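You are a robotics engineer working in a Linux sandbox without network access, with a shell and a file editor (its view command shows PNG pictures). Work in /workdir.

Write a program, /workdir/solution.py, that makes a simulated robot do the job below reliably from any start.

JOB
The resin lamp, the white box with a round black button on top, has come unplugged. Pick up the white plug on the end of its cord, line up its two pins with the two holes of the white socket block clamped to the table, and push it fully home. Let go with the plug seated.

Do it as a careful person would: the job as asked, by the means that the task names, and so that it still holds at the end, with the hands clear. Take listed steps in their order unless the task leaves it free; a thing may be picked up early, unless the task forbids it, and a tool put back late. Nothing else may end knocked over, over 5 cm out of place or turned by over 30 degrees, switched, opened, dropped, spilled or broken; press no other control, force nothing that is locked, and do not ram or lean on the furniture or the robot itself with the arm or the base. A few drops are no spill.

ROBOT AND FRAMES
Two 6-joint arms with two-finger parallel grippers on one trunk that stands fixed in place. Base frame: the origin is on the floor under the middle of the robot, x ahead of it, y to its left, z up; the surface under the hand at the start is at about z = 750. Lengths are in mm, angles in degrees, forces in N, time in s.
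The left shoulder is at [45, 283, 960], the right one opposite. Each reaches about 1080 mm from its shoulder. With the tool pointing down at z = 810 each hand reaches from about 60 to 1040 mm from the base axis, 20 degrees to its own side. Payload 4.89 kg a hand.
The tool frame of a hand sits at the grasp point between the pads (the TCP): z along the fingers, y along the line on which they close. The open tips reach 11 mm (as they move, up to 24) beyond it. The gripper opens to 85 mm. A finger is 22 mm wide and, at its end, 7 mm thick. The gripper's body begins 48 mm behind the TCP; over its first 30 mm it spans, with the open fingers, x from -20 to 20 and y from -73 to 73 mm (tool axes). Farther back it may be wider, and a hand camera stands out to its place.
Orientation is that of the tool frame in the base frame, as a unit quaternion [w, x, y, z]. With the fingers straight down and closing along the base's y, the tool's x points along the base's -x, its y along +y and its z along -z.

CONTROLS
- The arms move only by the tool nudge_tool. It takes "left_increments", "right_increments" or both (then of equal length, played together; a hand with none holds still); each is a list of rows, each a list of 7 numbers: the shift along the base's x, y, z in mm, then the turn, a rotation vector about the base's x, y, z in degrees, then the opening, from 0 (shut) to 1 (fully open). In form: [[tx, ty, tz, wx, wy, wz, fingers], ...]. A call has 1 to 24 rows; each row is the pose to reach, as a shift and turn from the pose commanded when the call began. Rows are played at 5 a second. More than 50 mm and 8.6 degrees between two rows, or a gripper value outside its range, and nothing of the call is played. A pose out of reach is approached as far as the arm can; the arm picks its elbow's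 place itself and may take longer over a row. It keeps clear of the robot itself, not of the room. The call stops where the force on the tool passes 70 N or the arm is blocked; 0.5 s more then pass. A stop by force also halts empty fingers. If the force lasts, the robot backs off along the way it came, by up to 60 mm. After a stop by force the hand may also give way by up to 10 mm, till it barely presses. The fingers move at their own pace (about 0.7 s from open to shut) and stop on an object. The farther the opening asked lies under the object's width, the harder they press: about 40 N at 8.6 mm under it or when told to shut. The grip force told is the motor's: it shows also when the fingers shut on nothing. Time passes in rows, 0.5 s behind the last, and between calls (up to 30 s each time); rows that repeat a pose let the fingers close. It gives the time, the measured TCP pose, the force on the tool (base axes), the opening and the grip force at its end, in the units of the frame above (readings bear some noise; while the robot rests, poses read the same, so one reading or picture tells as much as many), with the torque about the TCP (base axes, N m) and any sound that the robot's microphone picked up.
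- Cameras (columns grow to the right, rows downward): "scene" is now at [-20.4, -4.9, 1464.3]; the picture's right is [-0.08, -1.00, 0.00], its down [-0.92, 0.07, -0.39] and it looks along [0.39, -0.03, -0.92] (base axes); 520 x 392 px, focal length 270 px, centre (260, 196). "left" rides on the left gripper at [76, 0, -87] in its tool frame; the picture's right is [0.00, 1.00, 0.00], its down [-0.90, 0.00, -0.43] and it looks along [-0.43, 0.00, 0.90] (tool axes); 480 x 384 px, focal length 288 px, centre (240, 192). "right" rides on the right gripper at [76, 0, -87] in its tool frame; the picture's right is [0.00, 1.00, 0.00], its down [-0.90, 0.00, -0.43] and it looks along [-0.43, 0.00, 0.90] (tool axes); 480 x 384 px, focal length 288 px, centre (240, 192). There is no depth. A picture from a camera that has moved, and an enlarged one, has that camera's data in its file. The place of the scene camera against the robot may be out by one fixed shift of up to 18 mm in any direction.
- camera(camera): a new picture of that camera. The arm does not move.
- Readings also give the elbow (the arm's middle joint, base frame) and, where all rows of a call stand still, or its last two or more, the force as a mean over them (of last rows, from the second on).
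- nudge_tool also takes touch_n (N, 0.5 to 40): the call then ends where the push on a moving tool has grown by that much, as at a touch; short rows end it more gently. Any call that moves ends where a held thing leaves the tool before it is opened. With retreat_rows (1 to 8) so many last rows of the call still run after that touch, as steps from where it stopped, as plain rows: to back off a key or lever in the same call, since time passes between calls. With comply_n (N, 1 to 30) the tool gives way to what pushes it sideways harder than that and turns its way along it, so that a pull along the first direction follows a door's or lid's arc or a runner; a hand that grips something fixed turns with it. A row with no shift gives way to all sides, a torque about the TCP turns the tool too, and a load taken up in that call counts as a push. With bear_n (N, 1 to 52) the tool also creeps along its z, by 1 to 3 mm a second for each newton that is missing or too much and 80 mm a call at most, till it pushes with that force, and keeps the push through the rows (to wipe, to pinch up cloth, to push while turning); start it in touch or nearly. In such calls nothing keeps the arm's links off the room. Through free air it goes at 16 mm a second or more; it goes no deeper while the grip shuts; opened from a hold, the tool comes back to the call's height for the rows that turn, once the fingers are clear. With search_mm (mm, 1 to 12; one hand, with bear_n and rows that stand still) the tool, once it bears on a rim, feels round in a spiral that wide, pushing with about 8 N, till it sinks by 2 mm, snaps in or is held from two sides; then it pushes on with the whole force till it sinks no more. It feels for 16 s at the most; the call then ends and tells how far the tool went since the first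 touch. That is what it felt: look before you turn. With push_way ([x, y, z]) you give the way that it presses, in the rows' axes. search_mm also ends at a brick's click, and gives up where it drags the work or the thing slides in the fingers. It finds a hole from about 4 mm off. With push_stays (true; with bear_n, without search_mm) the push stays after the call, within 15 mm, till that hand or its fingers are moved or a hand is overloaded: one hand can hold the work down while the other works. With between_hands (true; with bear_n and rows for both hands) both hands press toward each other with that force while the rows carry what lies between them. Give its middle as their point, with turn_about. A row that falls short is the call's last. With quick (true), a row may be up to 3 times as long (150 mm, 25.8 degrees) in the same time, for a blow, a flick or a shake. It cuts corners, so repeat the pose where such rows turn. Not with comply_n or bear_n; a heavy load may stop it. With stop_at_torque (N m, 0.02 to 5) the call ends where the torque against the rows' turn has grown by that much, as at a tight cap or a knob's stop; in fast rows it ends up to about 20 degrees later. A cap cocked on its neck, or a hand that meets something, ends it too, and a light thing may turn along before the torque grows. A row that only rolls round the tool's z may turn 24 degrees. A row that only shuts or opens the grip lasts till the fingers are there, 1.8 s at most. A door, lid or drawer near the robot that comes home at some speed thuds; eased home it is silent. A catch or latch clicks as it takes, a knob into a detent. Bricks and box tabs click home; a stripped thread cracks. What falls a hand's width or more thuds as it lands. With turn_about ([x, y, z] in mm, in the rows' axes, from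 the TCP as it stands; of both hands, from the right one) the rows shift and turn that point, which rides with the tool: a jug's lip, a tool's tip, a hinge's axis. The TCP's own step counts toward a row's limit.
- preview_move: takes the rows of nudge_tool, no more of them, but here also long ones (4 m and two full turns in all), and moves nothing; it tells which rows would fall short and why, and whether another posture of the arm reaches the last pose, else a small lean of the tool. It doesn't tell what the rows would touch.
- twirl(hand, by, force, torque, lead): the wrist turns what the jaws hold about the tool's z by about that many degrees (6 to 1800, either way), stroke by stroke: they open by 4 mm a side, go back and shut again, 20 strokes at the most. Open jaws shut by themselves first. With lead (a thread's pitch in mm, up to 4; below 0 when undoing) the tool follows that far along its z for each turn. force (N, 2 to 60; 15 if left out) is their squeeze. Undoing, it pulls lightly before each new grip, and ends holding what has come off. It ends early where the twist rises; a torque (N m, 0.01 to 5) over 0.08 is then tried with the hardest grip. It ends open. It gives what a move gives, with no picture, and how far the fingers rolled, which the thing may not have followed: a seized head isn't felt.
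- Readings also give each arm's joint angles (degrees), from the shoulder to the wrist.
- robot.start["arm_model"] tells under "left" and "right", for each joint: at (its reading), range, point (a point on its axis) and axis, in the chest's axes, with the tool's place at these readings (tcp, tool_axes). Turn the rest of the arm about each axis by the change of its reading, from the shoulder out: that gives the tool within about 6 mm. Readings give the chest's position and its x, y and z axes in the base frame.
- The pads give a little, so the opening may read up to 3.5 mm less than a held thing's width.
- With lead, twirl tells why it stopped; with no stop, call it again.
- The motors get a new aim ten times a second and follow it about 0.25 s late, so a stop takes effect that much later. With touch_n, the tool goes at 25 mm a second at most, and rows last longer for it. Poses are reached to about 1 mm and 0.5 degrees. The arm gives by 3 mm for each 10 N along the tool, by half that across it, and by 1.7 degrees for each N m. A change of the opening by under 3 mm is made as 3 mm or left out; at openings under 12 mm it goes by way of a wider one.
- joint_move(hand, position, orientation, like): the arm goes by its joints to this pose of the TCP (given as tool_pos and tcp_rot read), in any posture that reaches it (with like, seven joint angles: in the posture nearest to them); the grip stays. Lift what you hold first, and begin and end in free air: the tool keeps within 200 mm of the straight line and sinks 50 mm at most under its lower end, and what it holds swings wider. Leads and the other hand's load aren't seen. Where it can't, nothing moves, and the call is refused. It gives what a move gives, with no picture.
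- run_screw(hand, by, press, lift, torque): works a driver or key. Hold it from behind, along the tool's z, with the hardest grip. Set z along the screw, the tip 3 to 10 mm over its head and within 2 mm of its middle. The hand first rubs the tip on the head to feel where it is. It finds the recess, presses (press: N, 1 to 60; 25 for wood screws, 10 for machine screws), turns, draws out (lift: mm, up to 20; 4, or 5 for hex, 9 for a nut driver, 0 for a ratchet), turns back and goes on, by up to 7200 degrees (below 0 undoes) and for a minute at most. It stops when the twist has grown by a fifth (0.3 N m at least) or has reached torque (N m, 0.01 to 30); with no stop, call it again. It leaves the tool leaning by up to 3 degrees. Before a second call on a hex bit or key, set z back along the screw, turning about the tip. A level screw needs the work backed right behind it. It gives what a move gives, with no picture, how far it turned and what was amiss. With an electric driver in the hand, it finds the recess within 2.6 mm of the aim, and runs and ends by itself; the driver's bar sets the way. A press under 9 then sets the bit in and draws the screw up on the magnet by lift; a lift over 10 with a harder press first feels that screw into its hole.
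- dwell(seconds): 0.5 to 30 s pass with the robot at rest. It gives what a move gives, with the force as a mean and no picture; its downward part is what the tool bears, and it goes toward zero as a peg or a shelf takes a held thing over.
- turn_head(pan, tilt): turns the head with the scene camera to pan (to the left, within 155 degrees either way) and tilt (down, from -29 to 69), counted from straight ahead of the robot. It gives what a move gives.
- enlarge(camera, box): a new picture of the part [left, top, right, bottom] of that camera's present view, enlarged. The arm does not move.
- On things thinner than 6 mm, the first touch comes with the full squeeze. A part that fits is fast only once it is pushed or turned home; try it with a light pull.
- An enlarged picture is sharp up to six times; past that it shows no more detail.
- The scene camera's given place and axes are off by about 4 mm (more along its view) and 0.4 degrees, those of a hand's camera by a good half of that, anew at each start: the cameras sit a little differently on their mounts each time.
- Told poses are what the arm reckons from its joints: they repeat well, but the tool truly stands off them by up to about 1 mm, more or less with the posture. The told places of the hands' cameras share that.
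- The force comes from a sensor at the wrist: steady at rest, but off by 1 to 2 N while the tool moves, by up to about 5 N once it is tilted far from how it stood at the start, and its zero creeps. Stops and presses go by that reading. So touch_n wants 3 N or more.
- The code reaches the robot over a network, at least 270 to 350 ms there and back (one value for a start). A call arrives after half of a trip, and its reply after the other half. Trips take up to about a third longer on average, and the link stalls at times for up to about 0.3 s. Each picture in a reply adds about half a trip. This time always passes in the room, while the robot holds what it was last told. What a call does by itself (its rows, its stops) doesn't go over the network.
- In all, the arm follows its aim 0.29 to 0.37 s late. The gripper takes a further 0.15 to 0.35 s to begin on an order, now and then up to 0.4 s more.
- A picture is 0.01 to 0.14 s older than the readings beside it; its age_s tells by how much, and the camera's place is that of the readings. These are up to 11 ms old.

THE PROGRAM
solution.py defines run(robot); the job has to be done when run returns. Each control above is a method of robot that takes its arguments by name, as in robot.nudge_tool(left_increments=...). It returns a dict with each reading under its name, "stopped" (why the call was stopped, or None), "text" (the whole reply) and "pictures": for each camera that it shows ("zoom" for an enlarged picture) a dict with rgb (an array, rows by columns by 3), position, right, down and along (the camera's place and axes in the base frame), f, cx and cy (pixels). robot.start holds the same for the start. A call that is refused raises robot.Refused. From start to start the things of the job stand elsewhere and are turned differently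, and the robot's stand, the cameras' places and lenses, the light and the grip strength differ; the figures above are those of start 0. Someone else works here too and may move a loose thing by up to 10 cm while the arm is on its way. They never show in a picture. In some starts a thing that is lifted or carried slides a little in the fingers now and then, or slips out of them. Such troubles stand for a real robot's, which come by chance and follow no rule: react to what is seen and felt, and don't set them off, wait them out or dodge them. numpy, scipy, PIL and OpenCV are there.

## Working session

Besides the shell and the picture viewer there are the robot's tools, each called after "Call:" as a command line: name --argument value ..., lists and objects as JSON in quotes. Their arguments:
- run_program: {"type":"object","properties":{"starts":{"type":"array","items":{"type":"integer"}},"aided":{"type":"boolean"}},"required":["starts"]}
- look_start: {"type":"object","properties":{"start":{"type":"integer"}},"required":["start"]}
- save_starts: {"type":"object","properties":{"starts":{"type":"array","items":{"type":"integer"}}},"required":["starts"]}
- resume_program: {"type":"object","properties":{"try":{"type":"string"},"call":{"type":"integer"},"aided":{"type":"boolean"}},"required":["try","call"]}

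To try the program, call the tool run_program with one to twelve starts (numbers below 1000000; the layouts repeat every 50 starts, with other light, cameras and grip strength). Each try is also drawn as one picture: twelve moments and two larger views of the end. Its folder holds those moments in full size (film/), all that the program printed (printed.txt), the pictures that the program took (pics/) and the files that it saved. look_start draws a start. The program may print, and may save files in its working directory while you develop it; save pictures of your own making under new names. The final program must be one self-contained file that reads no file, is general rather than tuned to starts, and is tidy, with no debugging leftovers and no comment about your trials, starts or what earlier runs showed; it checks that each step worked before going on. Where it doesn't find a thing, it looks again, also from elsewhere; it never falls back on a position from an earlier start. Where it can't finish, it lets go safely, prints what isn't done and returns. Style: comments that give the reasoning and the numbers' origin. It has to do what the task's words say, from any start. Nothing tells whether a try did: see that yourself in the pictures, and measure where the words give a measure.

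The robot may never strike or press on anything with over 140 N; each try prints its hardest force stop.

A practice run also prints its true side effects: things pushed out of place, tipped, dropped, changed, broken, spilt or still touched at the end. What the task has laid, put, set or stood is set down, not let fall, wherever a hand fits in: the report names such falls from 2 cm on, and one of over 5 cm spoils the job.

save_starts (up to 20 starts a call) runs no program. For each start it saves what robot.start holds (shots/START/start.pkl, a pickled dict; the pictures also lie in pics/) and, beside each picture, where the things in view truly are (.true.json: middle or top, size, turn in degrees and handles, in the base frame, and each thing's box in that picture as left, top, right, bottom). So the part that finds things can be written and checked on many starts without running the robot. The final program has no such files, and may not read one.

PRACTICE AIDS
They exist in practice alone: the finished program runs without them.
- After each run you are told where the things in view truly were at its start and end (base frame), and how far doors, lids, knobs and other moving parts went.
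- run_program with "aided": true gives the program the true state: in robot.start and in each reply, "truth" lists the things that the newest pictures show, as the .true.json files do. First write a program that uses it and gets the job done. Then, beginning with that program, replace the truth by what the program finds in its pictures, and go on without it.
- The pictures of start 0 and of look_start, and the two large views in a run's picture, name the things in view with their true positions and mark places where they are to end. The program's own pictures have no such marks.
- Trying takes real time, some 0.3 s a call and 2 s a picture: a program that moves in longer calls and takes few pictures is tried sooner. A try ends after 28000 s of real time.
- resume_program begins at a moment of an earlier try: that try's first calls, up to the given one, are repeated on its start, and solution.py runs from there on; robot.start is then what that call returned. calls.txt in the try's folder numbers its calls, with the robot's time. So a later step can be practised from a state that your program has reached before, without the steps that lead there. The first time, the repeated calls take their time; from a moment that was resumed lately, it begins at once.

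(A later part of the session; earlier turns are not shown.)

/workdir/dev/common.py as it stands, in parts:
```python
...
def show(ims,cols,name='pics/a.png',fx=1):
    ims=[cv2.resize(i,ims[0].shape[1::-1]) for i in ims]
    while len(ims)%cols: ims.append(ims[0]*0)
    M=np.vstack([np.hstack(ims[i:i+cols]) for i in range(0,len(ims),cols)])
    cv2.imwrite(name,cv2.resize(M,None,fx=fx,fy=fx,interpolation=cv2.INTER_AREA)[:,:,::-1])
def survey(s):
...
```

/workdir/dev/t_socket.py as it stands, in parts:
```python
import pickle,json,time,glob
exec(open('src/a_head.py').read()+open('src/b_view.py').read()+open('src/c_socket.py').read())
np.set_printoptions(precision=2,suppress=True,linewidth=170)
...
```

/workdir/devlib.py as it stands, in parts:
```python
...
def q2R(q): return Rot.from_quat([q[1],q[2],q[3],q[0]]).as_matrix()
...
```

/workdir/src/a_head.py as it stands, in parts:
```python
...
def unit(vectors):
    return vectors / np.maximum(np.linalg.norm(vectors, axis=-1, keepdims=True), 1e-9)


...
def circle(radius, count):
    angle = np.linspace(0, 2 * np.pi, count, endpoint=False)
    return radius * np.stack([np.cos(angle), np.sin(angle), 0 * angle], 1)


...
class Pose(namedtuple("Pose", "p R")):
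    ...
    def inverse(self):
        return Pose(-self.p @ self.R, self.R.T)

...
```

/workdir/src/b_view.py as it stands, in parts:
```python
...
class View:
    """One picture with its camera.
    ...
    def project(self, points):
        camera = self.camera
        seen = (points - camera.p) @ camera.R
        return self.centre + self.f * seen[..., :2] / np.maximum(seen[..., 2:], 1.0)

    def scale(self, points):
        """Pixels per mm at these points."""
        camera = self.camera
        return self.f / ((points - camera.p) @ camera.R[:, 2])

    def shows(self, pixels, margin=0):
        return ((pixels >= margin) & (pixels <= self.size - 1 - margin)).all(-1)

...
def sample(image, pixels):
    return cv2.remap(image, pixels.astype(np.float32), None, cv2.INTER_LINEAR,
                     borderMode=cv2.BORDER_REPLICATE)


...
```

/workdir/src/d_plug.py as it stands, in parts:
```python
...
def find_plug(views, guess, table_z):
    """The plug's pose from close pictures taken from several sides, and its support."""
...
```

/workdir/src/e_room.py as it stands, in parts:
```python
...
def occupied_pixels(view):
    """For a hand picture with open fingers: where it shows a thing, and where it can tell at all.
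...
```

View /workdir/start0/pics/000_scene.png

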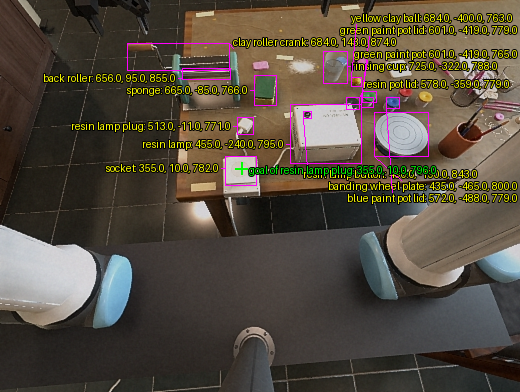

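```bash
cd /workdir && ls runs/008_start0 runs/008_start0/pics runs/007_start1 runs/007_start1/pics; cat runs/008_start0/printed.txt | cut -c1-400; cat runs/008_start0/calls.txt | cut -c1-200 | head -60; cat shots/0/pics/000_scene.true.json | head -c 2500
```

```text
runs/007_start1:
calls.txt
film
film.png
log.pkl
pics
printed.txt
solution.py

runs/007_start1/pics:
000_left.json
000_left.png
000_right.json
000_right.png
000_scene.json
000_scene.png
002_scene.json
002_scene.png
003_zoom.json
003_zoom.png
007_left.json
007_left.png
008_zoom.json
008_zoom.png
010_left.json
010_left.png
011_zoom.json
011_zoom.png
014_left.json
014_left.png
015_zoom.json
015_zoom.png
017_left.json
017_left.png
018_zoom.json
018_zoom.png
021_left.json
021_left.png
022_zoom.json
022_zoom.png
025_left.json
025_left.png
026_zoom.json
026_zoom.png
028_left.json
028_left.png
029_zoom.json
029_zoom.png

runs/008_start0:
calls.txt
film
film.png
log.pkl
pics
printed.txt
solution.py

runs/008_start0/pics:
000_left.json
000_left.png
000_right.json
000_right.png
000_scene.json
000_scene.png
008_zoom.json
008_zoom.png
017_left.json
017_left.png
018_right.json
018_right.png
020_zoom.json
020_zoom.png
021_zoom.json
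021_zoom.png
024_zoom.json
024_zoom.png
027_zoom.json
027_zoom.png
029_zoom.json
029_zoom.png
033_zoom.json
033_zoom.png
034_right.json
034_right.png
[ 355.         -161.84574918  891.14123923] [-0.64638161  0.64638161  0.2866894   0.2866894 ]
3.3 r [354.7, -212.4, 1000.1] [0.3, -0.5, -0.4] [0.08, 0.05, 0.0] 85.1 0.0 None []
5.6 r [354.6, -161.6, 890.9] [-0.5, -1.7, 1.6] [0.01, -0.06, -0.03] 85.1 0.1 None []
8.2 l [512.2, -11.1, 879.6] [-0.1, 0.4, -0.2] [-0.07, 0.0, 0.0] 55.1 0.0 None []
10.2 l [513.1, -10.8, 794.9] [0.3, 0.6, 0.1] [-0.09, 0.03, 0.02] 55.1 0.0 None []
12.1 l [513.1, -10.9, 794.9] [0.4, 0.5, 0.3] [-0.09, 0.07, 0.01] 36.0 39.9 None []
15.1 l [454.5, -19.1, 825.7] [1.9, 1.7, 0.4] [-0.08, 0.04, -0.05] 36.0 40.3 None []
16.8 l [454.1, -19.2, 843.7] [0.3, 0.1, -6.1] [-0.19, -0.24, 0.01] 36.0 39.9 None []
18.9 l [437.2, -33.0, 845.8] [0.1, 0.0, -6.4] [-0.49, -0.05, 0.08] 36.0 40.0 None []
20.9 l [414.7, -33.6, 845.9] [-0.8, -1.5, -6.5] [-0.4, 0.07, 0.09] 36.0 40.3 None []
23.0 l [396.3, -21.4, 845.5] [-1.6, -1.5, -7.0] [-0.32, 0.25, 0.04] 36.0 39.9 None []
25.2 l [389.1, 0.4, 846.3] [-1.9, -2.8, -6.3] [0.1, 0.35, -0.01] 36.0 40.4 None []
28.6 l [355.0, 9.7, 845.7] [0.9, -0.6, -2.8] [-0.22, 0.15, -0.02] 36.0 39.7 None []
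{'name': 'resin lamp plug', 'centre': [354.0, 9.0, 822.0], 'size': [36.0, 40.0, 43.0], 'yaw': 90.0, 'tilt': 1, 'foot_top_z': [800.0, 844.0]}
32.4 l [355.4, 9.7, 836.8] [0.8, 0.4, -0.6] [-0.16, 0.02, 0.0] 36.0 39.5 stopped in row 9 (left hand): the force on the tool changed by as much as was asked; the commanded pose now lies on the row's line, as far along as the tool got ["stopped in row 9 (left hand): the force on the tool changed by as much as was asked; the commanded pose now lies on the row's line, as far along as the tool got"]
{'name': 'resin lamp plug', 'centre': [355.0, 10.0, 814.0], 'size': [36.0, 40.0, 43.0], 'yaw': 90.0, 'tilt': 1, 'foot_top_z': [792.0, 836.0]}
39.4 l [355.3, 9.6, 823.5] [0.2, 0.6, -0.1] [-0.2, -0.03, -0.05] 36.0 39.9 stopped in row 3 (left hand): it sank and bears again, or is held from two sides; the commanded pose is now the measured one ['the left tool went since the first touch: [0.4, 0.0, -12.8]', 'stopped in row 3 (left hand): it sank and bears again, or is held from two sides; the commanded pose is now the measured one']
{'name': 'resin lamp plug', 'centre': [355.0, 10.0, 800.0], 'size': [36.0, 40.0, 43.0], 'yaw': 90.0, 'tilt': 1, 'foot_top_z': [778.0, 822.0]}
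42.9 l [355.4, 9.7, 818.6] [-5.4, 8.6, 34.0] [-0.14, 0.28, 0.07] 36.0 40.0 None ['heard: snap']
{'name': 'resin lamp plug', 'centre': [355.0, 10.0, 796.0], 'size': [36.0, 40.0, 43.0], 'yaw': 90.0, 'tilt': 0, 'foot_top_z': [774.0, 817.0]}
46.0 l [355.4, 9.8, 818.7] [0.1, 1.5, 0.0] [-0.22, 0.0, 0.0] 50.8 0.0 None []
47.6 l [354.2, 10.8, 884.6] [0.3, -0.2, -0.8] [0.04, 0.06, 0.0] 50.8 0.2 None []
{'name': 'resin lamp plug', 'centre': [355.0, 10.0, 796.0], 'size': [36.0, 40.0, 43.0], 'yaw': 90.0, 'tilt': 0, 'foot_top_z': [774.0, 817.0]}
1 3.3 s nudge_tool
2 5.6 s nudge_tool
3 8.2 s nudge_tool
4 10.2 s nudge_tool
5 12.1 s nudge_tool
6 12.5 s enlarge
7 15.1 s nudge_tool
8 16.8 s nudge_tool
9 18.9 s nudge_tool
10 20.9 s nudge_tool
11 23.0 s nudge_tool
12 25.2 s nudge_tool
13 25.6 s camera
14 26.1 s camera
15 28.6 s nudge_tool
16 29.0 s enlarge
17 29.6 s enlarge
18 32.4 s nudge_tool
19 32.8 s enlarge
20 39.4 s nudge_tool
21 39.7 s enlarge
22 42.9 s nudge_tool
23 43.3 s enlarge
24 46.0 s nudge_tool
25 47.6 s nudge_tool
26 47.9 s enlarge
27 48.5 s camera
{"time_s": 0.0, "things": [{"name": "resin lamp plug", "centre": [513.0, -11.0, 771.0], "size": [36.0, 40.0, 43.0], "yaw": -123.0, "tilt": 1, "foot_top_z": [750.0, 793.0], "box": [237, 117, 253, 134]}, {"name": "socket", "centre": [355.0, 10.0, 782.0], "size": [84.0, 84.0, 22.0], "yaw": 90.0, "tilt": 0, "foot_top_z": [771.0, 793.0], "box": [225, 156, 256, 185]}, {"name": "clay roller crank", "centre": [684.0, 143.0, 874.0], "handles": [[684.0, 265.0, 930.0]], "moves": "turns", "axis": [0.0, -1.0, 0.0], "pivot": [684.0, 95.0, 855.0], "now": 0.0, "shut_open": [0.0, 360.0], "box": [127, 43, 229, 70]}, {"name": "resin lamp button", "centre": [490.0, -190.0, 843.0], "handles": [[490.0, -190.0, 844.0]], "moves": "slides", "axis": [0.0,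 0.0, -1.0], "now": -0.0, "shut_open": [0.0, 2.0], "box": [303, 111, 311, 118]}, {"name": "back roller", "centre": [656.0, 95.0, 855.0], "moves": "turns", "axis": [0.0, 1.0, 0.0], "pivot": [656.0, 95.0, 855.0], "now": 0.0, "shut_open": [0.0, 360.0], "box": [182, 68, 230, 79]}, {"name": "resin lamp", "centre": [455.0, -240.0, 795.0], "size": [170.0, 140.0, 91.0], "yaw": 90.0, "tilt": 0, "foot_top_z": [750.0, 841.0], "box": [290, 104, 361, 163]}, {"name": "resin pot lid", "centre": [578.0, -359.0, 779.0], "size": [42.0, 42.0, 5.0], "yaw": 90.0, "tilt": 0, "foot_top_z": [777.0, 782.0], "box": [346, 97, 359, 109]}, {"name": "resin lamp drawer", "centre": [492.0, -240.0, 774.0], "handles": [[555.0, -240.0, 790.0]], "moves": "slides", "axis": [1.0, 0.0, 0.0], "now": 0.0, "shut_open": [0.0, 100.0]}, {"name": "resin pot", "centre": [578.0, -359.0, 765.0], "size": [38.0, 36.0, 31.0], "yaw": 90.0, "tilt": 0, "foot_top_z": [750.0, 781.0]}, {"name": "rinsing cup", "centre": [725.0, -322.0, 788.0], "size": [72.0, 70.0, 75.0], "yaw": 90.0, "tilt": 0, "foot_top_z": [750.0, 825.0], "box": [323, 51, 347, 83]}, {"name": "green paint pot lid", "centre": [601.0, -419.0, 779.0], "size": [42.0, 42.0, 5.0], "yaw": 90.0, "tilt": 0, "foot_top_z": [777.0, 782.0], "box": [362, 91, 376, 102]}, {"name": "green paint pot", "centre": [601.0, -419.0, 765.0], "size": [38.0, 36.0, 31.0], "yaw": 90.0, "tilt": 0, "foot_top_z": [750.0, 781.0], "box": [361, 97, 373, 107]}, {"name": "sponge", "centre": [665.0, -85.0, 766.0], "corners": [[616.0, -107.0, 753.0], [704.0, -122.0, 753.0], [714.0, -63.0, 767.0], [626.0, -48.0, 779.0]], "top_z": 782.0, "box": [254, 75, 276, 105]}, {"name": "yellow clay ball", "centre": [684.0, -400.0, 763.0], "corners": [[671.0, -396.0, 764.0]
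```

```bash
cd /workdir && python mt.py pics/a.png 3 runs/007_start24/pics/007_left.png runs/007_start24/pics/010_left.png runs/007_start24/pics/014_left.png runs/007_start24/pics/017_left.png runs/007_start24/pics/021_left.png runs/007_start24/pics/000_left.png; cat mt.py; cat tab.py; python tab.py | head -40
```

```text
import sys,cv2,numpy as np
def montage(files,out,cols=3,size=(480,384)):
    ims=[]
    for f in files:
        im=cv2.imread(f); im=cv2.resize(im,size,interpolation=cv2.INTER_AREA)
        cv2.putText(im,'/'.join(f.split('/')[-3::2]),(4,14),0,0.45,(0,255,255),1)
        ims.append(im)
    while len(ims)%cols: ims.append(np.zeros_like(ims[0]))
    cv2.imwrite(out,np.vstack([np.hstack(ims[i:i+cols]) for i in range(0,len(ims),cols)]))
if __name__=='__main__':
    montage(sys.argv[3:],sys.argv[1],int(sys.argv[2]))
import json,pickle,numpy as np
for s in range(30):
    d=pickle.load(open(f'shots/{s}/start.pkl','rb'))
    T={}
    for c in ['scene','left','right']:
        for t in json.load(open(f'shots/{s}/pics/000_{c}.true.json'))['things']: T.setdefault(t['name'],t)
    p=T.get('resin lamp plug');k=T.get('socket');l=T.get('resin lamp')
    f=lambda t:(t['centre'],t.get('size'),t.get('yaw'),t.get('tilt'),t.get('foot_top_z')) if t else None
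    print(s,f(p),f(k),l and l['centre'], l and l['yaw'],d['left_tool_pos'],d['right_tool_pos'],d['head pan, tilt'])
    if 'resin lamp cord' in T: print('     ',T['resin lamp cord'])
0 ([513.0, -11.0, 771.0], [36.0, 40.0, 43.0], -123.0, 1, [750.0, 793.0]) ([355.0, 10.0, 782.0], [84.0, 84.0, 22.0], 90.0, 0, [771.0, 793.0]) [455.0, -240.0, 795.0] 90.0 [553.2, 231.4, 1074.2] [578.9, -251.0, 1075.6] [-4.3, 67.0]
1 ([394.0, 21.0, 771.0], [36.0, 40.0, 43.0], -157.0, 2, [749.0, 794.0]) ([305.0, 60.0, 782.0], [84.0, 84.0, 22.0], 90.0, 0, [771.0, 793.0]) [405.0, -190.0, 795.0] 90.0 [439.5, 415.9, 1067.8] [558.6, -46.0, 1047.6] [-8.7, 62.3]
      {'name': 'resin lamp cord', 'centre': [355.0, 0.0, 762.0], 'corners': [[378.0, 77.0, 783.0], [375.0, -102.0, 770.0], [375.0, -102.0, 770.0], [383.0, 77.0, 770.0]], 'top_z': 792.0, 'box': [213, 190, 270, 216]}
2 ([402.0, -93.0, 771.0], [36.0, 40.0, 43.0], -135.0, 1, [750.0, 793.0]) ([255.0, 10.0, 782.0], [84.0, 84.0, 22.0], 90.0, 0, [771.0, 793.0]) [355.0, -240.0, 795.0] 90.0 [542.8, 128.5, 1082.0] [587.4, -305.3, 1103.1] [10.9, 65.0]
3 ([303.0, -17.0, 771.0], [36.0, 40.0, 43.0], -17.0, 5, [748.0, 794.0]) ([305.0, 60.0, 782.0], [84.0, 84.0, 22.0], 90.0, 0, [771.0, 793.0]) [405.0, -190.0, 795.0] 90.0 [638.1, 360.5, 1103.3] [577.1, -209.4, 1093.5] [16.2, 68.8]
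      {'name': 'resin lamp cord', 'centre': [339.0, -80.0, 803.0], 'corners': [[286.0, -101.0, 817.0], [375.0, -102.0, 770.0], [387.0, -56.0, 764.0], [294.0, -47.0, 780.0]], 'top_z': 844.0, 'box': [299, 172, 323, 197]}
4 ([418.0, 38.0, 772.0], [36.0, 40.0, 43.0], 172.0, 47, [742.0, 802.0]) ([355.0, 110.0, 782.0], [84.0, 84.0, 22.0], 90.0, 0, [771.0, 793.0]) [455.0, -140.0, 795.0] 90.0 [436.5, 540.7, 1096.7] [560.2, 20.4, 1025.4] [12.2, 61.2]
      {'name': 'resin lamp cord', 'centre': [403.0, 43.0, 765.0], 'corners': [[374.0, 71.0, 750.0], [425.0, -52.0, 770.0], [429.0, -47.0, 767.0], [430.0, 104.0, 778.0]], 'top_z': 800.0, 'box': [264, 179, 303, 202]}
5 ([358.0, 28.0, 768.0], [36.0, 40.0, 43.0], -91.0, 35, [739.0, 797.0]) ([305.0, 110.0, 782.0], [84.0, 84.0, 22.0], 90.0, 0, [771.0, 793.0]) [405.0, -140.0, 795.0] 90.0 [529.5, 414.3, 1056.2] [553.0, -92.2, 1031.8] [32.7, 63.5]
      {'name': 'resin lamp cord', 'centre': [313.0, -3.0, 779.0], 'corners': [[252.0, -1.0, 798.0], [375.0, -52.0, 770.0], [386.0, -23.0, 758.0], [271.0, 32.0, 759.0]], 'top_z': 810.0, 'box': [319, 212, 363, 243]}
6 ([523.0, -87.0, 771.0], [36.0, 40.0, 43.0], -113.0, 0, [750.0, 793.0]) ([255.0, 110.0, 782.0], [84.0, 84.0, 22.0], 90.0, 0, [771.0, 793.0]) [355.0, -140.0, 795.0] 90.0 [550.5, 261.6, 1005.7] [513.9, -216.8, 1042.9] [-12.2, 55.6]
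7 ([417.0, -50.0, 771.0], [36.0, 40.0, 43.0], 41.0, 18, [744.0, 797.0]) ([305.0, 10.0, 782.0], [84.0, 84.0, 22.0], 90.0, 0, [771.0, 793.0]) None None [570.7, 177.7, 1070.9] [610.8, -367.9, 1010.8] [5.4, 62.9]
8 ([393.0, 71.0, 771.0], [36.0, 40.0, 43.0], 170.0, 2, [749.0, 794.0]) ([305.0, 110.0, 782.0], [84.0, 84.0, 22.0], 90.0, 0, [771.0, 793.0]) [405.0, -140.0, 795.0] 90.0 [440.0, 546.3, 1018.6] [560.1, 25.7, 1057.2] [10.4, 62.0]
      {'name': 'resin lamp cord', 'centre': [359.0, 49.0, 761.0], 'corners': [[321.0, 14.0, 758.0], [375.0, -52.0, 770.0], [405.0, 125.0, 779.0], [330.0, 76.0, 750.0]], 'top_z': 792.0, 'box': [251, 178, 302, 211]}
9 ([544.0, -137.0, 771.0], [36.0, 40.0, 43.0], 2.0, 3, [749.0, 794.0]) ([305.0, 60.0, 782.0], [84.0, 84.0, 22.0], 90.0, 0, [771.0, 793.0]) [405.0, -190.0, 795.0] 90.0 [540.1, 149.8, 1033.6] [619.2, -287.8, 1095.1] [3.0, 55.2]
10 ([533.0, 42.0, 771.0], [36.0, 40.0, 43.0], -165.0, 0, [750.0, 793.0]) ([305.0, 60.0, 782.0], [84.0, 84.0, 22.0], 90.0, 0, [771.0, 793.0]) [405.0, -190.0, 795.0] 90.0 [529.2, 334.3, 1056.4] [550.5, -107.4, 1105.5] [7.0, 47.9]
      {'name': 'resin lamp cord', 'centre': [449.0, 21.0, 762.0], 'corners': [[375.0, -102.0, 770.0], [375.0, -102.0, 770.0], [525.0, 82.0, 791.0], [508.0, 105.0, 776.0]], 'top_z': 792.0, 'box': [248, 212, 296, 252]}
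11 ([395.0, 39.0, 771.0], [36.0, 40.0, 43.0], 173.0, 0, [750.0, 793.0]) ([255.0, 10.0, 782.0], [84.0, 84.0, 22.0], 90.0, 0, [771.0, 793.0]) [355.0, -240.0, 795.0] 90.0 [558.2, 237.0, 1086.1] [584.5, -251.9, 1012.1] [31.2, 63.1]
12 ([443.0, 72.0, 772.0], [36.0, 40.0, 43.0], -103.0, 3, [749.0, 795.0]) ([355.0, 110.0, 782.0], [84.0, 84.0, 22.0], 90.0, 0, [771.0, 793.0]) [455.0, -140.0, 795.0] 90.0 [417.9, 513.4, 1111.7] [560.5, 12.9, 1092.3] [-4.9, 50.2]
      {'name': 'resin lamp cord', 'centre': [406.0, 43.0, 762.0], 'corners': [[425.0, -52.0, 770.0], [425.0, -52.0, 770.0], [441.0, 101.0, 774.0], [374.0, 71.0, 750.0]], 'top_z': 795.0, 'box': [210, 229, 261, 258]}
13 ([325.0, 65.0, 771.0], [36.0, 40.0, 43.0], 17.0, 4, [749.0, 794.0]) ([255.0, 60.0, 782.0], [84.0, 84.0, 22.0], 90.0, 0, [771.0, 793.0]) [355.0, -190.0, 795.0] 90.0 [490.8, 401.8, 1030.2] [553.5, -63.3, 1106.0] [42.0, 63.8]
      {'name': 'resin lamp cord', 'centre': [307.0, -11.0, 761.0], 'corners': [[325.0, -102.0, 770.0], [325.0, -102.0, 770.0], [336.0, 40.0, 758.0], [274.0, 22.0, 750.0]], 'top_z': 792.0, 'box': [330, 216, 373, 247]}
14 ([443.0, -29.0, 771.0], [36.0, 40.0, 43.0], 178.0, 2, [749.0, 794.0]) ([355.0, 10.0, 782.0], [84.0, 84.0, 22.0], 90.0, 0, [771.0, 793.0]) [455.0, -240.0, 795.0] 90.0 [689.1, 388.7, 1069.3] [542.7, -141.5, 1041.9] [5.4, 67.8]
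      {'name': 'resin lamp cord', 'centre': [408.0, -50.0, 761.0], 'corners': [[371.0, -86.0, 758.0], [425.0, -152.0, 770.0], [450.0, 27.0, 780.0], [380.0, -24.0, 750.0]], 'top_z': 792.0, 'box': [268, 140, 327, 174]}
15 ([496.0, -11.0, 771.0], [36.0, 40.0, 43.0], -83.0, 1, [750.0, 793.0]) ([305.0, 60.0, 782.0], [84.0, 84.0, 22.0], 90.0, 0, [771.0, 793.0]) [405.0, -190.0, 795.0] 90.0 [489.6, 272.3, 1082.8] [528.3, -186.4, 1089.2] [-17.3, 62.6]
      {'name': 'resin lamp cord', 'centre': [408.0, -10.0, 776.0], 'corners': [[375.0, -102.0, 770.0], [375.0, -102.0, 770.0], [467.0, -15.0, 783.0], [391.0, 50.0, 785.0]], 'top_z': 814.0, 'box': [196, 171, 247, 198]}
16 ([491.0, -6.0, 770.0], [36.0, 40.0, 43.0], 80.0, 19, [744.0, 797.0]) ([305.0, 110.0, 782.0], [84.0, 84.0, 22.0], 90.0, 0, [771.0, 793.0]) [405.0, -140.0, 795.0] 90.0 [515.1, 306.1, 1087.9] [544.8, -131.4, 1004.0] [0.6, 64.1]
      {'name': 'resin lamp cord', 'centre': [479.0, 10.0, 762.0], 'corners': [[375.0, -52.0, 770.0], [375.0, -52.0, 770.0], [561.0, -10.0, 773.0], [539.0, 36.0, 767.0]], 'top_z': 777.0, 'box': [246, 125, 279, 177]}
17 ([583.0, -189.0, 771.0], [36.0, 40.0, 43.0], 159.0, 0, [750.0, 793.0]) ([355.0, 10.0, 782.0], [84.0, 84.0, 22.0], 90.0, 0, [771.0, 793.0]) [455.0, -240.0, 795.0] 90.0 [547.0, 121.8, 1032.4] [523.0, -337.2, 1099.8] [-28.9, 61.5]
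      {'name': 'resin lamp cord', 'centre': [535.0, -104.0, 765.0], 'corners': [[425.0, -152.0, 770.0], [593.0, -160.0, 783.0], [610.0, -89.0, 772.0], [467.0, -98.0, 753.0]], 'top_z': 794.0, 'box': [195, 149, 229, 187]}
18 ([338.0, 174.0, 771.0], [36.0, 40.0, 43.0], -100.0, 0, [750.0, 793.0]) ([255.0, 110.0, 782.0], [84.0, 84.0, 22.0], 90.0, 0, [771.0, 793.0]) [355.0, -140.0, 795.0] 90.0 [549.8, 525.8, 1070.1] [556.3, -28.9, 1091.7] [42.9, 56.0]
      {'name': 'resin lamp cord', 'centre': [291.0, 76.0, 784.0], 'corners': [[262.0, 167.0, 797.0], [325.0, -52.0, 770.0], [329.0, -47.0, 767.0], [308.0, 179.0, 783.0]], 'top_z': 798.0, 'box': [288, 228, 350, 270]}
19 ([498.0, 34.0, 767.0], [36.0, 40.0, 43.0], 120.0, 41, [737.0, 796.0]) ([305.0, 110.0, 782.0], [84.0, 84.0, 22.0], 90.0, 0, [771.0, 793.0]) [405.0, -140.0, 795.0] 90.0 [659.8, 355.8, 1007.1] [556.1, -71.1, 1012.5] [20.1, 65.4]
      {'name': 'resin lamp cord', 'centre': [461.0, 46.0, 759.0], 'corners': [[375.0, -52.0, 770.0], [375.0, -52.0, 770.0], [551.0, 68.0, 753.0], [532.0, 92.0, 763.0]], 'top_z': 770.0, 'box': [284, 142, 314, 187]}
20 ([468.0, -1.0, 771.0], [36.0, 40.0, 43.0], -72.0, 2, [749.0, 794.0]) ([305.0, 10.0, 782.0], [84.0, 84.0, 22.0], 90.0, 0, [771.0, 793.0]) [405.0, -240.0, 795.0] 90.0 [525.0, 293.2, 1105.2] [647.6, -268.5, 1090.4] [-6.4, 66.9]
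21 ([496.0, 10.0, 771.0], [36.0, 40.0, 43.0], -13.0, 0, [750.0, 793.0]) ([305.0, 60.0, 782.0], [84.0, 84.0, 22.0], 90.0, 0, [771.0, 793.0]) [405.0, -190.0, 795.0] 90.0 [542.5, 318.8, 1003.4] [529.1, -185.5, 1076.7] [-6.3, 68.8]
      {'name': 'resin lamp cord', 'centre': [417.0, -35.0, 763.0], 'corners': [[370.0, -6.0, 757.0], [375.0, -102.0, 770.0], [489.0, -19.0, 783.0], [408.0, 12.0, 755.0]], 'top_z': 793.0, 'box': [241, 131, 274, 164]}
22 ([438.0, 69.0, 771.0], [36.0, 40.0, 43.0], -116.0, 2, [749.0, 794.0]) ([305.0, 60.0, 782.0], [84.0, 84.0, 22.0], 90.0, 0, [771.0, 793.0]) [405.0, -190.0, 795.0] 90.0 [517.0, 410.5, 1013.8] [552.3, -98.3, 1113.1] [36.1, 68.8]
      {'name': 'resin lamp cord', 'centre': [357.0, 1.0, 764.0], 'corners': [[321.0, -36.0, 761.0], [375.0, -102.0, 770.0], [411.0, 82.0, 783.0], [388.0, 88.0, 789.0]], 'top_z': 791.0, 'box': [325, 161, 373, 204]}
23 ([488.0, -54.0, 771.0], [36.0, 40.0, 43.0], -131.0, 2, [749.0, 794.0]) ([355.0, 10.0, 782.0], [84.0, 84.0, 22.0], 90.0, 0, [771.0, 793.0]) [455.0, -240.0, 795.0] 90.0 [514.9, 221.7, 1061.6] [531.4, -307.4, 1073.0] [12.2, 60.5][ WARN:0@0.014] global loadsave.cpp:275 findDecoder imread_('runs/007_start24/pics/010_left.png'): can't open/read file: check file path/integrity
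Traceback (most recent call last):
  File "/workdir/mt.py", line 11, in <module>
    montage(sys.argv[3:],sys.argv[1],int(sys.argv[2]))
    ~~~~~~~^^^^^^^^^^^^^^^^^^^^^^^^^^^^^^^^^^^^^^^^^^^
  File "/workdir/mt.py", line 5, in montage
    im=cv2.imread(f); im=cv2.resize(im,size,interpolation=cv2.INTER_AREA)
                         ~~~~~~~~~~^^^^^^^^^^^^^^^^^^^^^^^^^^^^^^^^^^^^^^
cv2.error: OpenCV(4.12.0) /io/opencv/modules/imgproc/src/resize.cpp:4208: error: (-215:Assertion failed) !ssize.empty() in function 'resize'
```

View /workdir/pics/a.png

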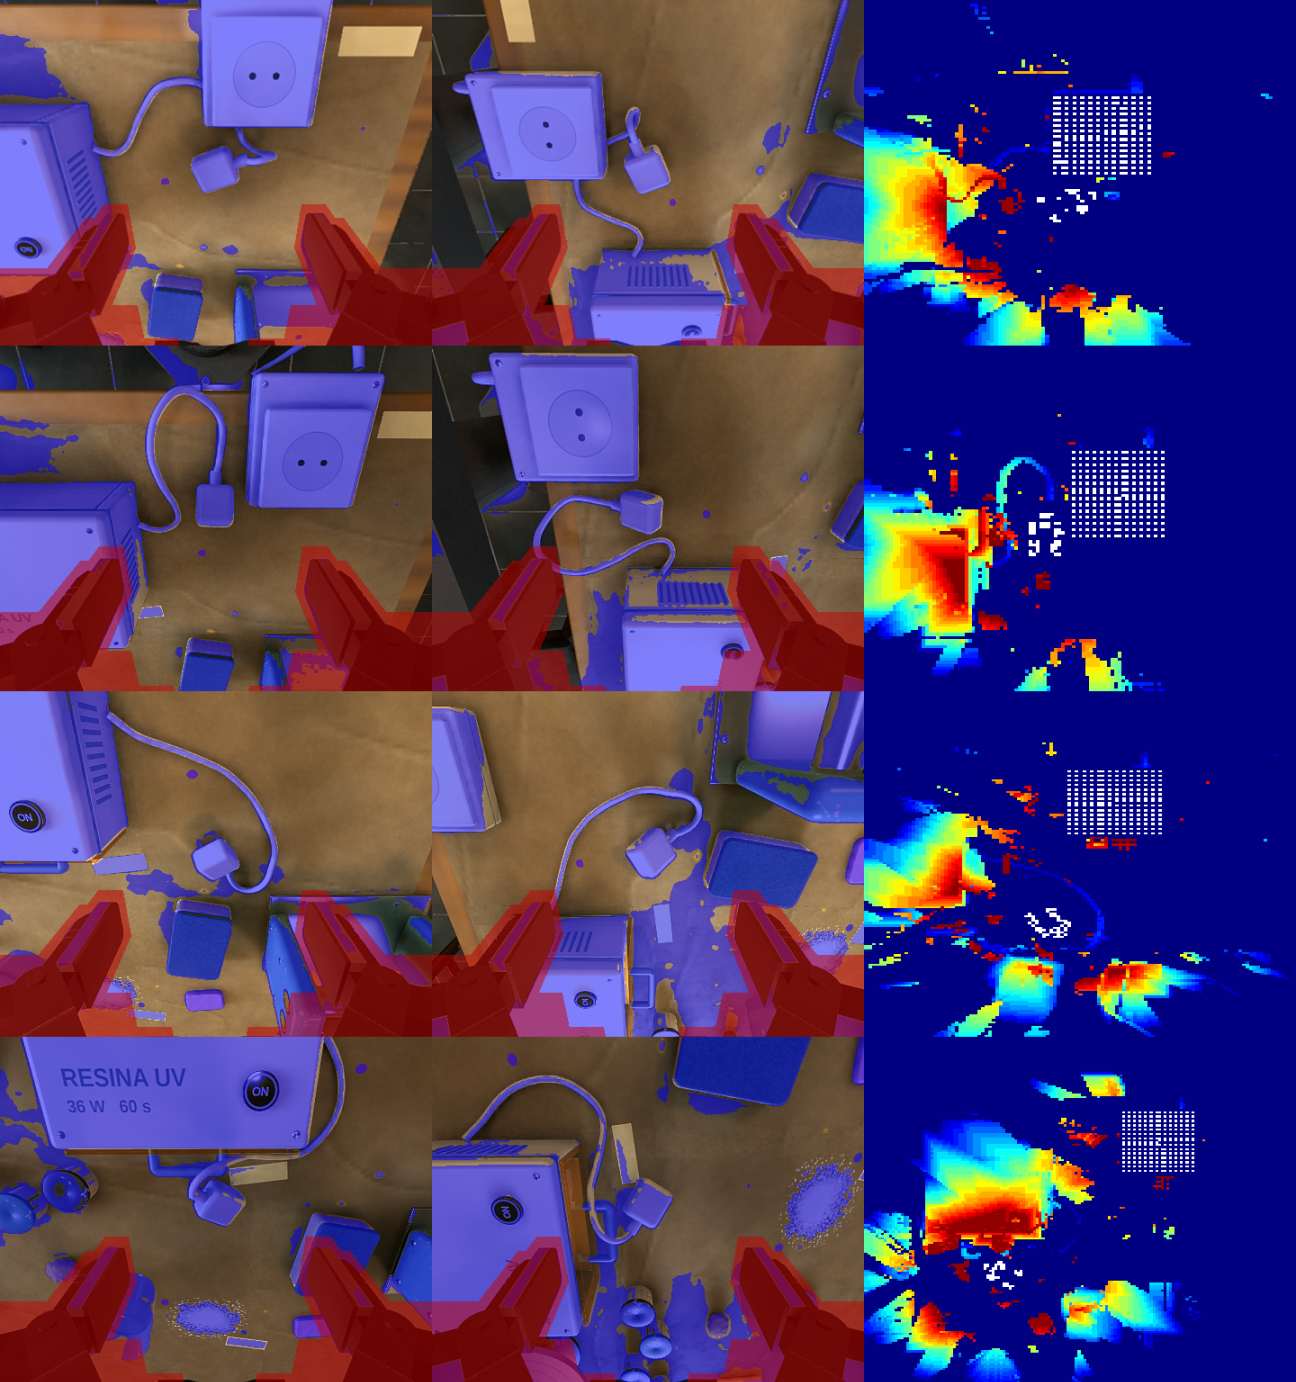

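```bash
cd /workdir && cat > src/d_z_cord.py <<'EOF'


# ---------------------------------------------------------------- the cord

CORD_RADIUS = 3.5
CORD_STEP = 6.0


def cord_likeness(views, points, ways):
    """From 0 to 1: how well the views show a white line through each point along its way."""
    total, looks = 0, 0
    for view in views:
        pixels = view.project(points)
        across = unit(view.project(points + ways) - pixels)[:, ::-1] * [1, -1] * view.scale(points)[:, None]
        offsets = CORD_RADIUS * np.array([-1.7, -0.5, 0, 0.5, 1.7])
        blue = sample(view.log, pixels[:, None] + offsets[:, None] * across[:, None])[..., 2]
        shown = view.shows(pixels, 6) & view.unhidden(pixels)
        total = total + shown * np.clip((blue[:, 1:4].mean(1) - blue[:, ::4].max(1)) / 0.35, 0, 1)
        looks = looks + shown
    return total / np.maximum(looks, 2)


def follow_cord(views, plug, table_z):
    """Points along the cord from the plug on, as far as it shows (a beam search in space)."""
    bends = np.concatenate([np.zeros((1, 3)), circle(0.2, 6), circle(0.45, 10)])
    paths, ways, scores = plug(CORD_END)[None, None], -plug.R[None, :, 1], np.zeros(1)
    best, best_score = paths[0], 0.0
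    for _ in range(60):
        side = unit(np.cross(ways, Z + 0.01 * X))
        ways = unit(ways[:, None] + bends[:, :1] * side[:, None]
                    + bends[:, 1:2] * np.cross(ways, side)[:, None]).reshape(-1, 3)
        paths = np.repeat(paths, len(bends), 0)
        ends = paths[:, -1] + CORD_STEP * ways
        # A step pays if a third of the views agree; bends cost a little.
        scores = (scores[:, None] - (bends ** 2).sum(1)).ravel() + cord_likeness(views, ends, ways) - 0.3
        scores[ends[:, 2] < table_z] = -np.inf
        scores[(np.linalg.norm(paths[:, :-3] - ends[:, None], axis=2) < CORD_RADIUS * 1.5).any(1)] = -np.inf
        order = np.argsort(-scores)
        _, first = np.unique((ends[order] / 2.5).round(), axis=0, return_index=True)
        keep = order[np.sort(first)[:120]]
        paths, ways, scores = np.concatenate([paths, ends[:, None]], 1)[keep], ways[keep], scores[keep]
        if scores[0] > best_score:
            best, best_score = paths[0], scores[0]
        elif scores[0] < best_score - 2.5:
            break
    return best
EOF
cat > dev/t_cord.py <<'EOF'
exec(open('dev/common.py').read())
def unhidden(view,pixels):
    if not hasattr(view,'told_'): view.told_=occupied_pixels(view)[1].astype(np.float32)
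    return sample(view.told_,pixels[None])[0]>.5
View.unhidden=unhidden
ims=[]
for s in [1,4,5,13,18,19,24,26]:
    L,T,zz,full,S=survey(s); t=T['resin lamp plug']
    pose,sup=find_plug(zz[1:5],np.array([*t['centre'][:2],775]),750)
    t0=time.time(); c=follow_cord(full,pose,750)
    print(s,(len(c)-1)*6,c[-1]-S.p*[1,1,0],c[:,2].max().round(),round(time.time()-t0,1))
    v=full[2]; im=v.rgb.copy()
    for q in v.project(c): cv2.circle(im,tuple(int(a) for a in q.round()),2,(255,0,0),-1)
    ims.append(im)
show(ims,3,fx=.9)
EOF
python dev/t_cord.py; python - <<'EOF'
import pickle,numpy as np
from devlib import *
for s in range(0,30,5):
    d=pickle.load(open(f'/workdir/shots/{s}/start.pkl','rb'))
    p=d['pictures']['left'];R=q2R(d['left_tcp_rot'])
    print(((np.array(p['position'])-d['left_tool_pos'])@R).round(1),(np.array(p['along'])@R).round(3),p['f'],p['cx'],p['rgb'].shape,d['pictures']['scene']['f'],d['chest position'])
print(d['arm_model']['left']); print(d.keys())
EOF
```

```text
1 246 [  83.77   68.55 1001.33] 1001.0 0.5
4 294 [  73.67 -156.41  772.7 ] 794.0 0.6
5 306 [  73.88 -161.28  765.16] 813.0 0.6
13 264 [ 179.2     4.72 1010.93] 1011.0 0.4
18 318 [  71.61 -158.14  774.89] 803.0 0.5
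19 312 [  72.58 -159.44  768.04] 769.0 0.5
24 318 [  72.1  -160.98  768.58] 818.0 0.5
26 96 [ 54.83 -15.63 751.89] 784.0 0.2
[ 75.9   0.6 -85.5] [-0.428 -0.002  0.904] 287.6 240.0 (384, 480, 3) 269.9 [-0.0, -0.1, 960.0]
[ 75.8  -0.6 -85.5] [-0.432  0.     0.902] 287.6 240.0 (384, 480, 3) 255.0 [-0.0, 0.1, 960.2]
[ 75.6   0.2 -85.8] [-0.432 -0.001  0.902] 287.6 240.0 (384, 480, 3) 198.3 [0.2, 0.1, 959.8]
[ 76.2   0.4 -85.4] [-0.431 -0.002  0.903] 287.6 240.0 (384, 480, 3) 252.6 [0.3, -0.0, 959.9]
[ 76.2   0.3 -85.4] [-0.429  0.     0.903] 287.6 240.0 (384, 480, 3) 231.6 [0.1, -0.1, 960.1]
[ 75.6   0.6 -85.6] [-0.428 -0.001  0.904] 287.6 240.0 (384, 480, 3) 203.3 [-0.2, 0.1, 960.0]
{'at': [-5.05, 6.72, 0.0, 93.54, 100.31, 89.95, -4.99], 'range': [[-170.0, 170.0], [-95.0, 112.0], [0.0, 0.0], [2.0, 164.0], [-66.0, 273.0], [-170.0, 170.0], [-175.0, 175.0]], 'point': [[60.0, 420.0, 0.0], [72.1, 282.5, 0.0], [72.1, 282.5, 0.0], [110.1, 417.4, 422.1], [494.4, 451.4, 352.3], [505.6, 324.8, 352.3], [605.3, 333.6, 252.4]], 'axis': [[0.0, 0.0, -1.0], [-0.088, 0.9961, 0.0], [0.0, 0.0, 0.0], [-0.088, 0.9961, 0.0], [0.088, -0.9961, 0.0], [0.9961, 0.088, 0.0009], [-0.001, 0.0007, 1.0]], 'slides': [False, False, False, False, False, False, False], 'tcp': [605.4, 333.5, 110.3], 'tool_axes': [[-1.0, -0.0011, -0.001], [-0.0011, 1.0, -0.0007], [0.001, -0.0007, -1.0]]}
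dict_keys(['stopped', 'text', 'clock', 'left_tool_pos', 'left_tcp_rot', 'left_ft_force', 'left_wrist_torque', 'left_gripper_width', 'left_gripper_force', 'left_joint angles', 'left_elbow', 'right_tool_pos', 'right_tcp_rot', 'right_ft_force', 'right_wrist_torque', 'right_gripper_width', 'right_gripper_force', 'right_joint angles', 'right_elbow', 'chest position', 'chest axes', 'head pan, tilt', 'pictures', 'arm_model'])
```

View /workdir/pics/a.png

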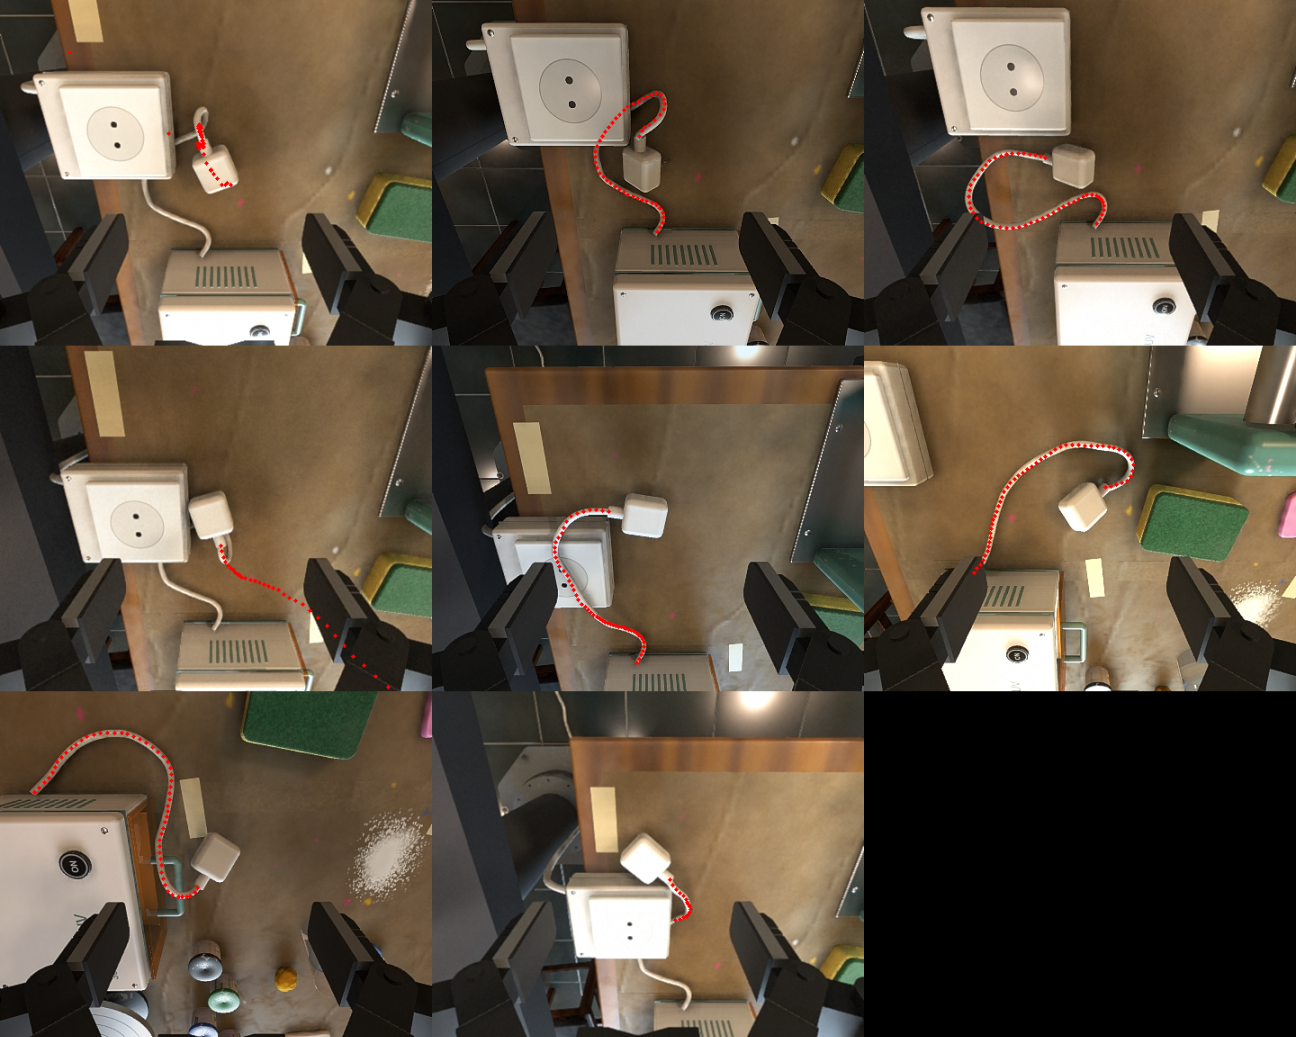

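```bash
cd /workdir && python - <<'EOF'
import re
s=open('src/d_z_cord.py').read()
s=s.replace('''    total, looks = 0, 0
    for view in views:''','''    likeness, looks = [], 0
    for view in views:''')
s=s.replace('''        total = total + shown * np.clip((blue[:, 1:4].mean(1) - blue[:, ::4].max(1)) / 0.35, 0, 1)
        looks = looks + shown
    return total / np.maximum(looks, 2)''','''        likeness.append(shown * np.clip((blue[:, 1:4].mean(1) - blue[:, ::4].max(1)) / 0.35, 0, 1))
        looks = looks + shown
    # The best view is left out: alone it would agree with every point on its ray.
    return (np.sum(likeness, 0) - np.max(likeness, 0)) / np.maximum(looks - 1, 2)''')
s=s.replace("def follow_cord(views, plug, table_z):","def follow_cord(views, plug, socket):")
s=s.replace("circle(0.2, 6), circle(0.45, 10)])","circle(0.2, 6), circle(0.45, 10), circle(0.8, 10)])")
s=s.replace("scores[:, None] - (bends ** 2).sum(1))","scores[:, None] - 0.7 * (bends ** 2).sum(1))")
s=s.replace("scores[ends[:, 2] < table_z] = -np.inf","scores[(clearance(socket, ends) < 0) | (ends[:, 2] > socket.p[2] + 60)] = -np.inf")
s=s.replace("- 0.3\n","- 0.25\n").replace("a third of","a quarter of")
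open('src/d_z_cord.py','w').write(s)
s=open('src/c_socket.py').read()
s+='''

def box_distance(points, low, high):
    """Distance of each point from a box; below zero inside."""
    outside = np.maximum(low - points, points - high)
    return np.linalg.norm(np.maximum(outside, 0), axis=-1) + np.minimum(outside.max(-1), 0)


def clearance(socket, points):
    """Distance of each point from the table and the socket block."""
    local = socket.inverse()(points)
    return np.min([local[..., 2] + FACE_HEIGHT] + [box_distance(local, *box) for box in SOCKET_BOXES], 0)
'''
open('src/c_socket.py','w').write(s)
EOF
sed -i 's/follow_cord(full,pose,750)/follow_cord(full,pose,S)/' dev/t_cord.py; python dev/t_cord.py
```

```text
1 156 [ 72.06   9.92 791.47] 791.0 0.5
4 228 [ 55.16 -15.05 769.03] 807.0 0.9
5 306 [  72.99 -162.12  768.53] 811.0 0.7
13 132 [ 84.46 -44.22 789.48] 791.0 0.4
18 204 [ 62.6   64.4  784.03] 838.0 0.7
19 312 [  72.11 -160.49  768.5 ] 769.0 0.9
24 312 [  72.17 -160.03  769.74] 816.0 0.9
26 222 [ 33.71  65.75 779.78] 791.0 0.7
```

View /workdir/pics/a.png

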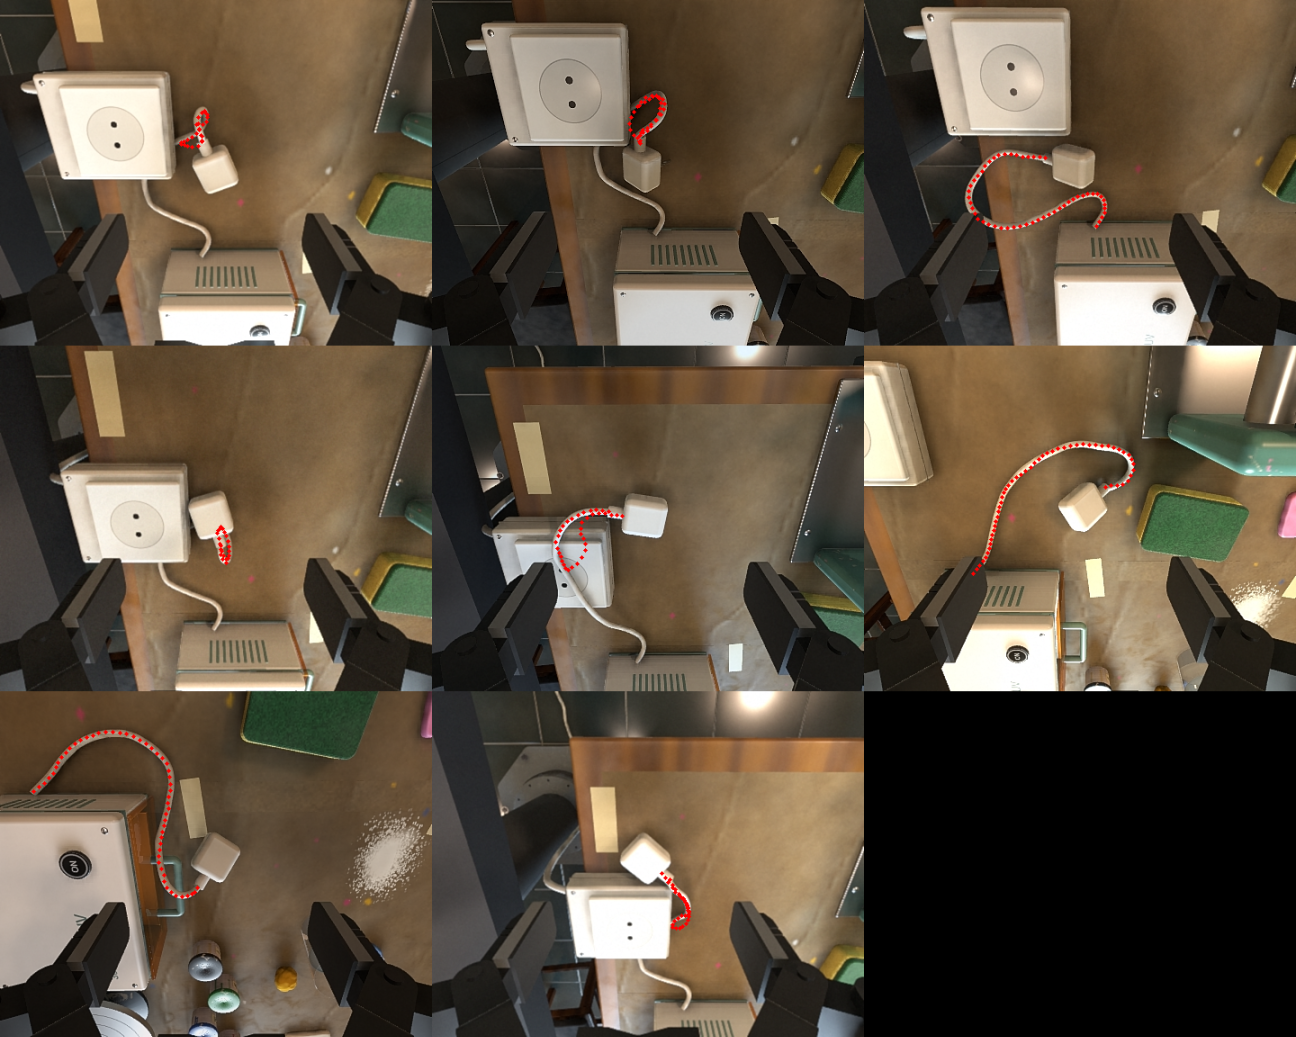

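```bash
cd /workdir && python - <<'EOF'
s=open('src/d_z_cord.py').read()
s=s.replace('''        scores[(np.linalg.norm(paths[:, :-3] - ends[:, None], axis=2) < CORD_RADIUS * 1.5).any(1)] = -np.inf
''','''        # No stretch may be run along twice; heights are told apart less well than places.
        near = np.linalg.norm((paths[:, :-3] - ends[:, None]) / [8, 8, 24], axis=2) < 1
        parallel = np.abs((np.diff(paths, axis=1)[:, :-2] * ways[:, None]).sum(2)) > 0.7 * CORD_STEP
        scores[(near & parallel & (np.abs(ways[:, 2:]) < 0.6)).any(1)] = -np.inf
''')
s=s.replace("best_score - 2.5:","best_score - 3.5:")
open('src/d_z_cord.py','w').write(s)
EOF
python dev/t_cord.py
```

```text
1 96 [ 51.6  -17.56 755.84] 786.0 0.6
4 360 [ 10.23 -86.56 755.36] 851.0 1.1
5 306 [  72.99 -162.12  768.53] 811.0 1.1
13 24 [ 87.34 -48.75 781.96] 786.0 0.5
18 204 [ 63.43  66.41 780.72] 838.0 0.9
19 312 [  72.11 -160.49  768.5 ] 769.0 1.1
24 312 [  72.17 -160.03  769.74] 816.0 1.1
26 228 [ 32.86  65.25 786.63] 787.0 1.0
```

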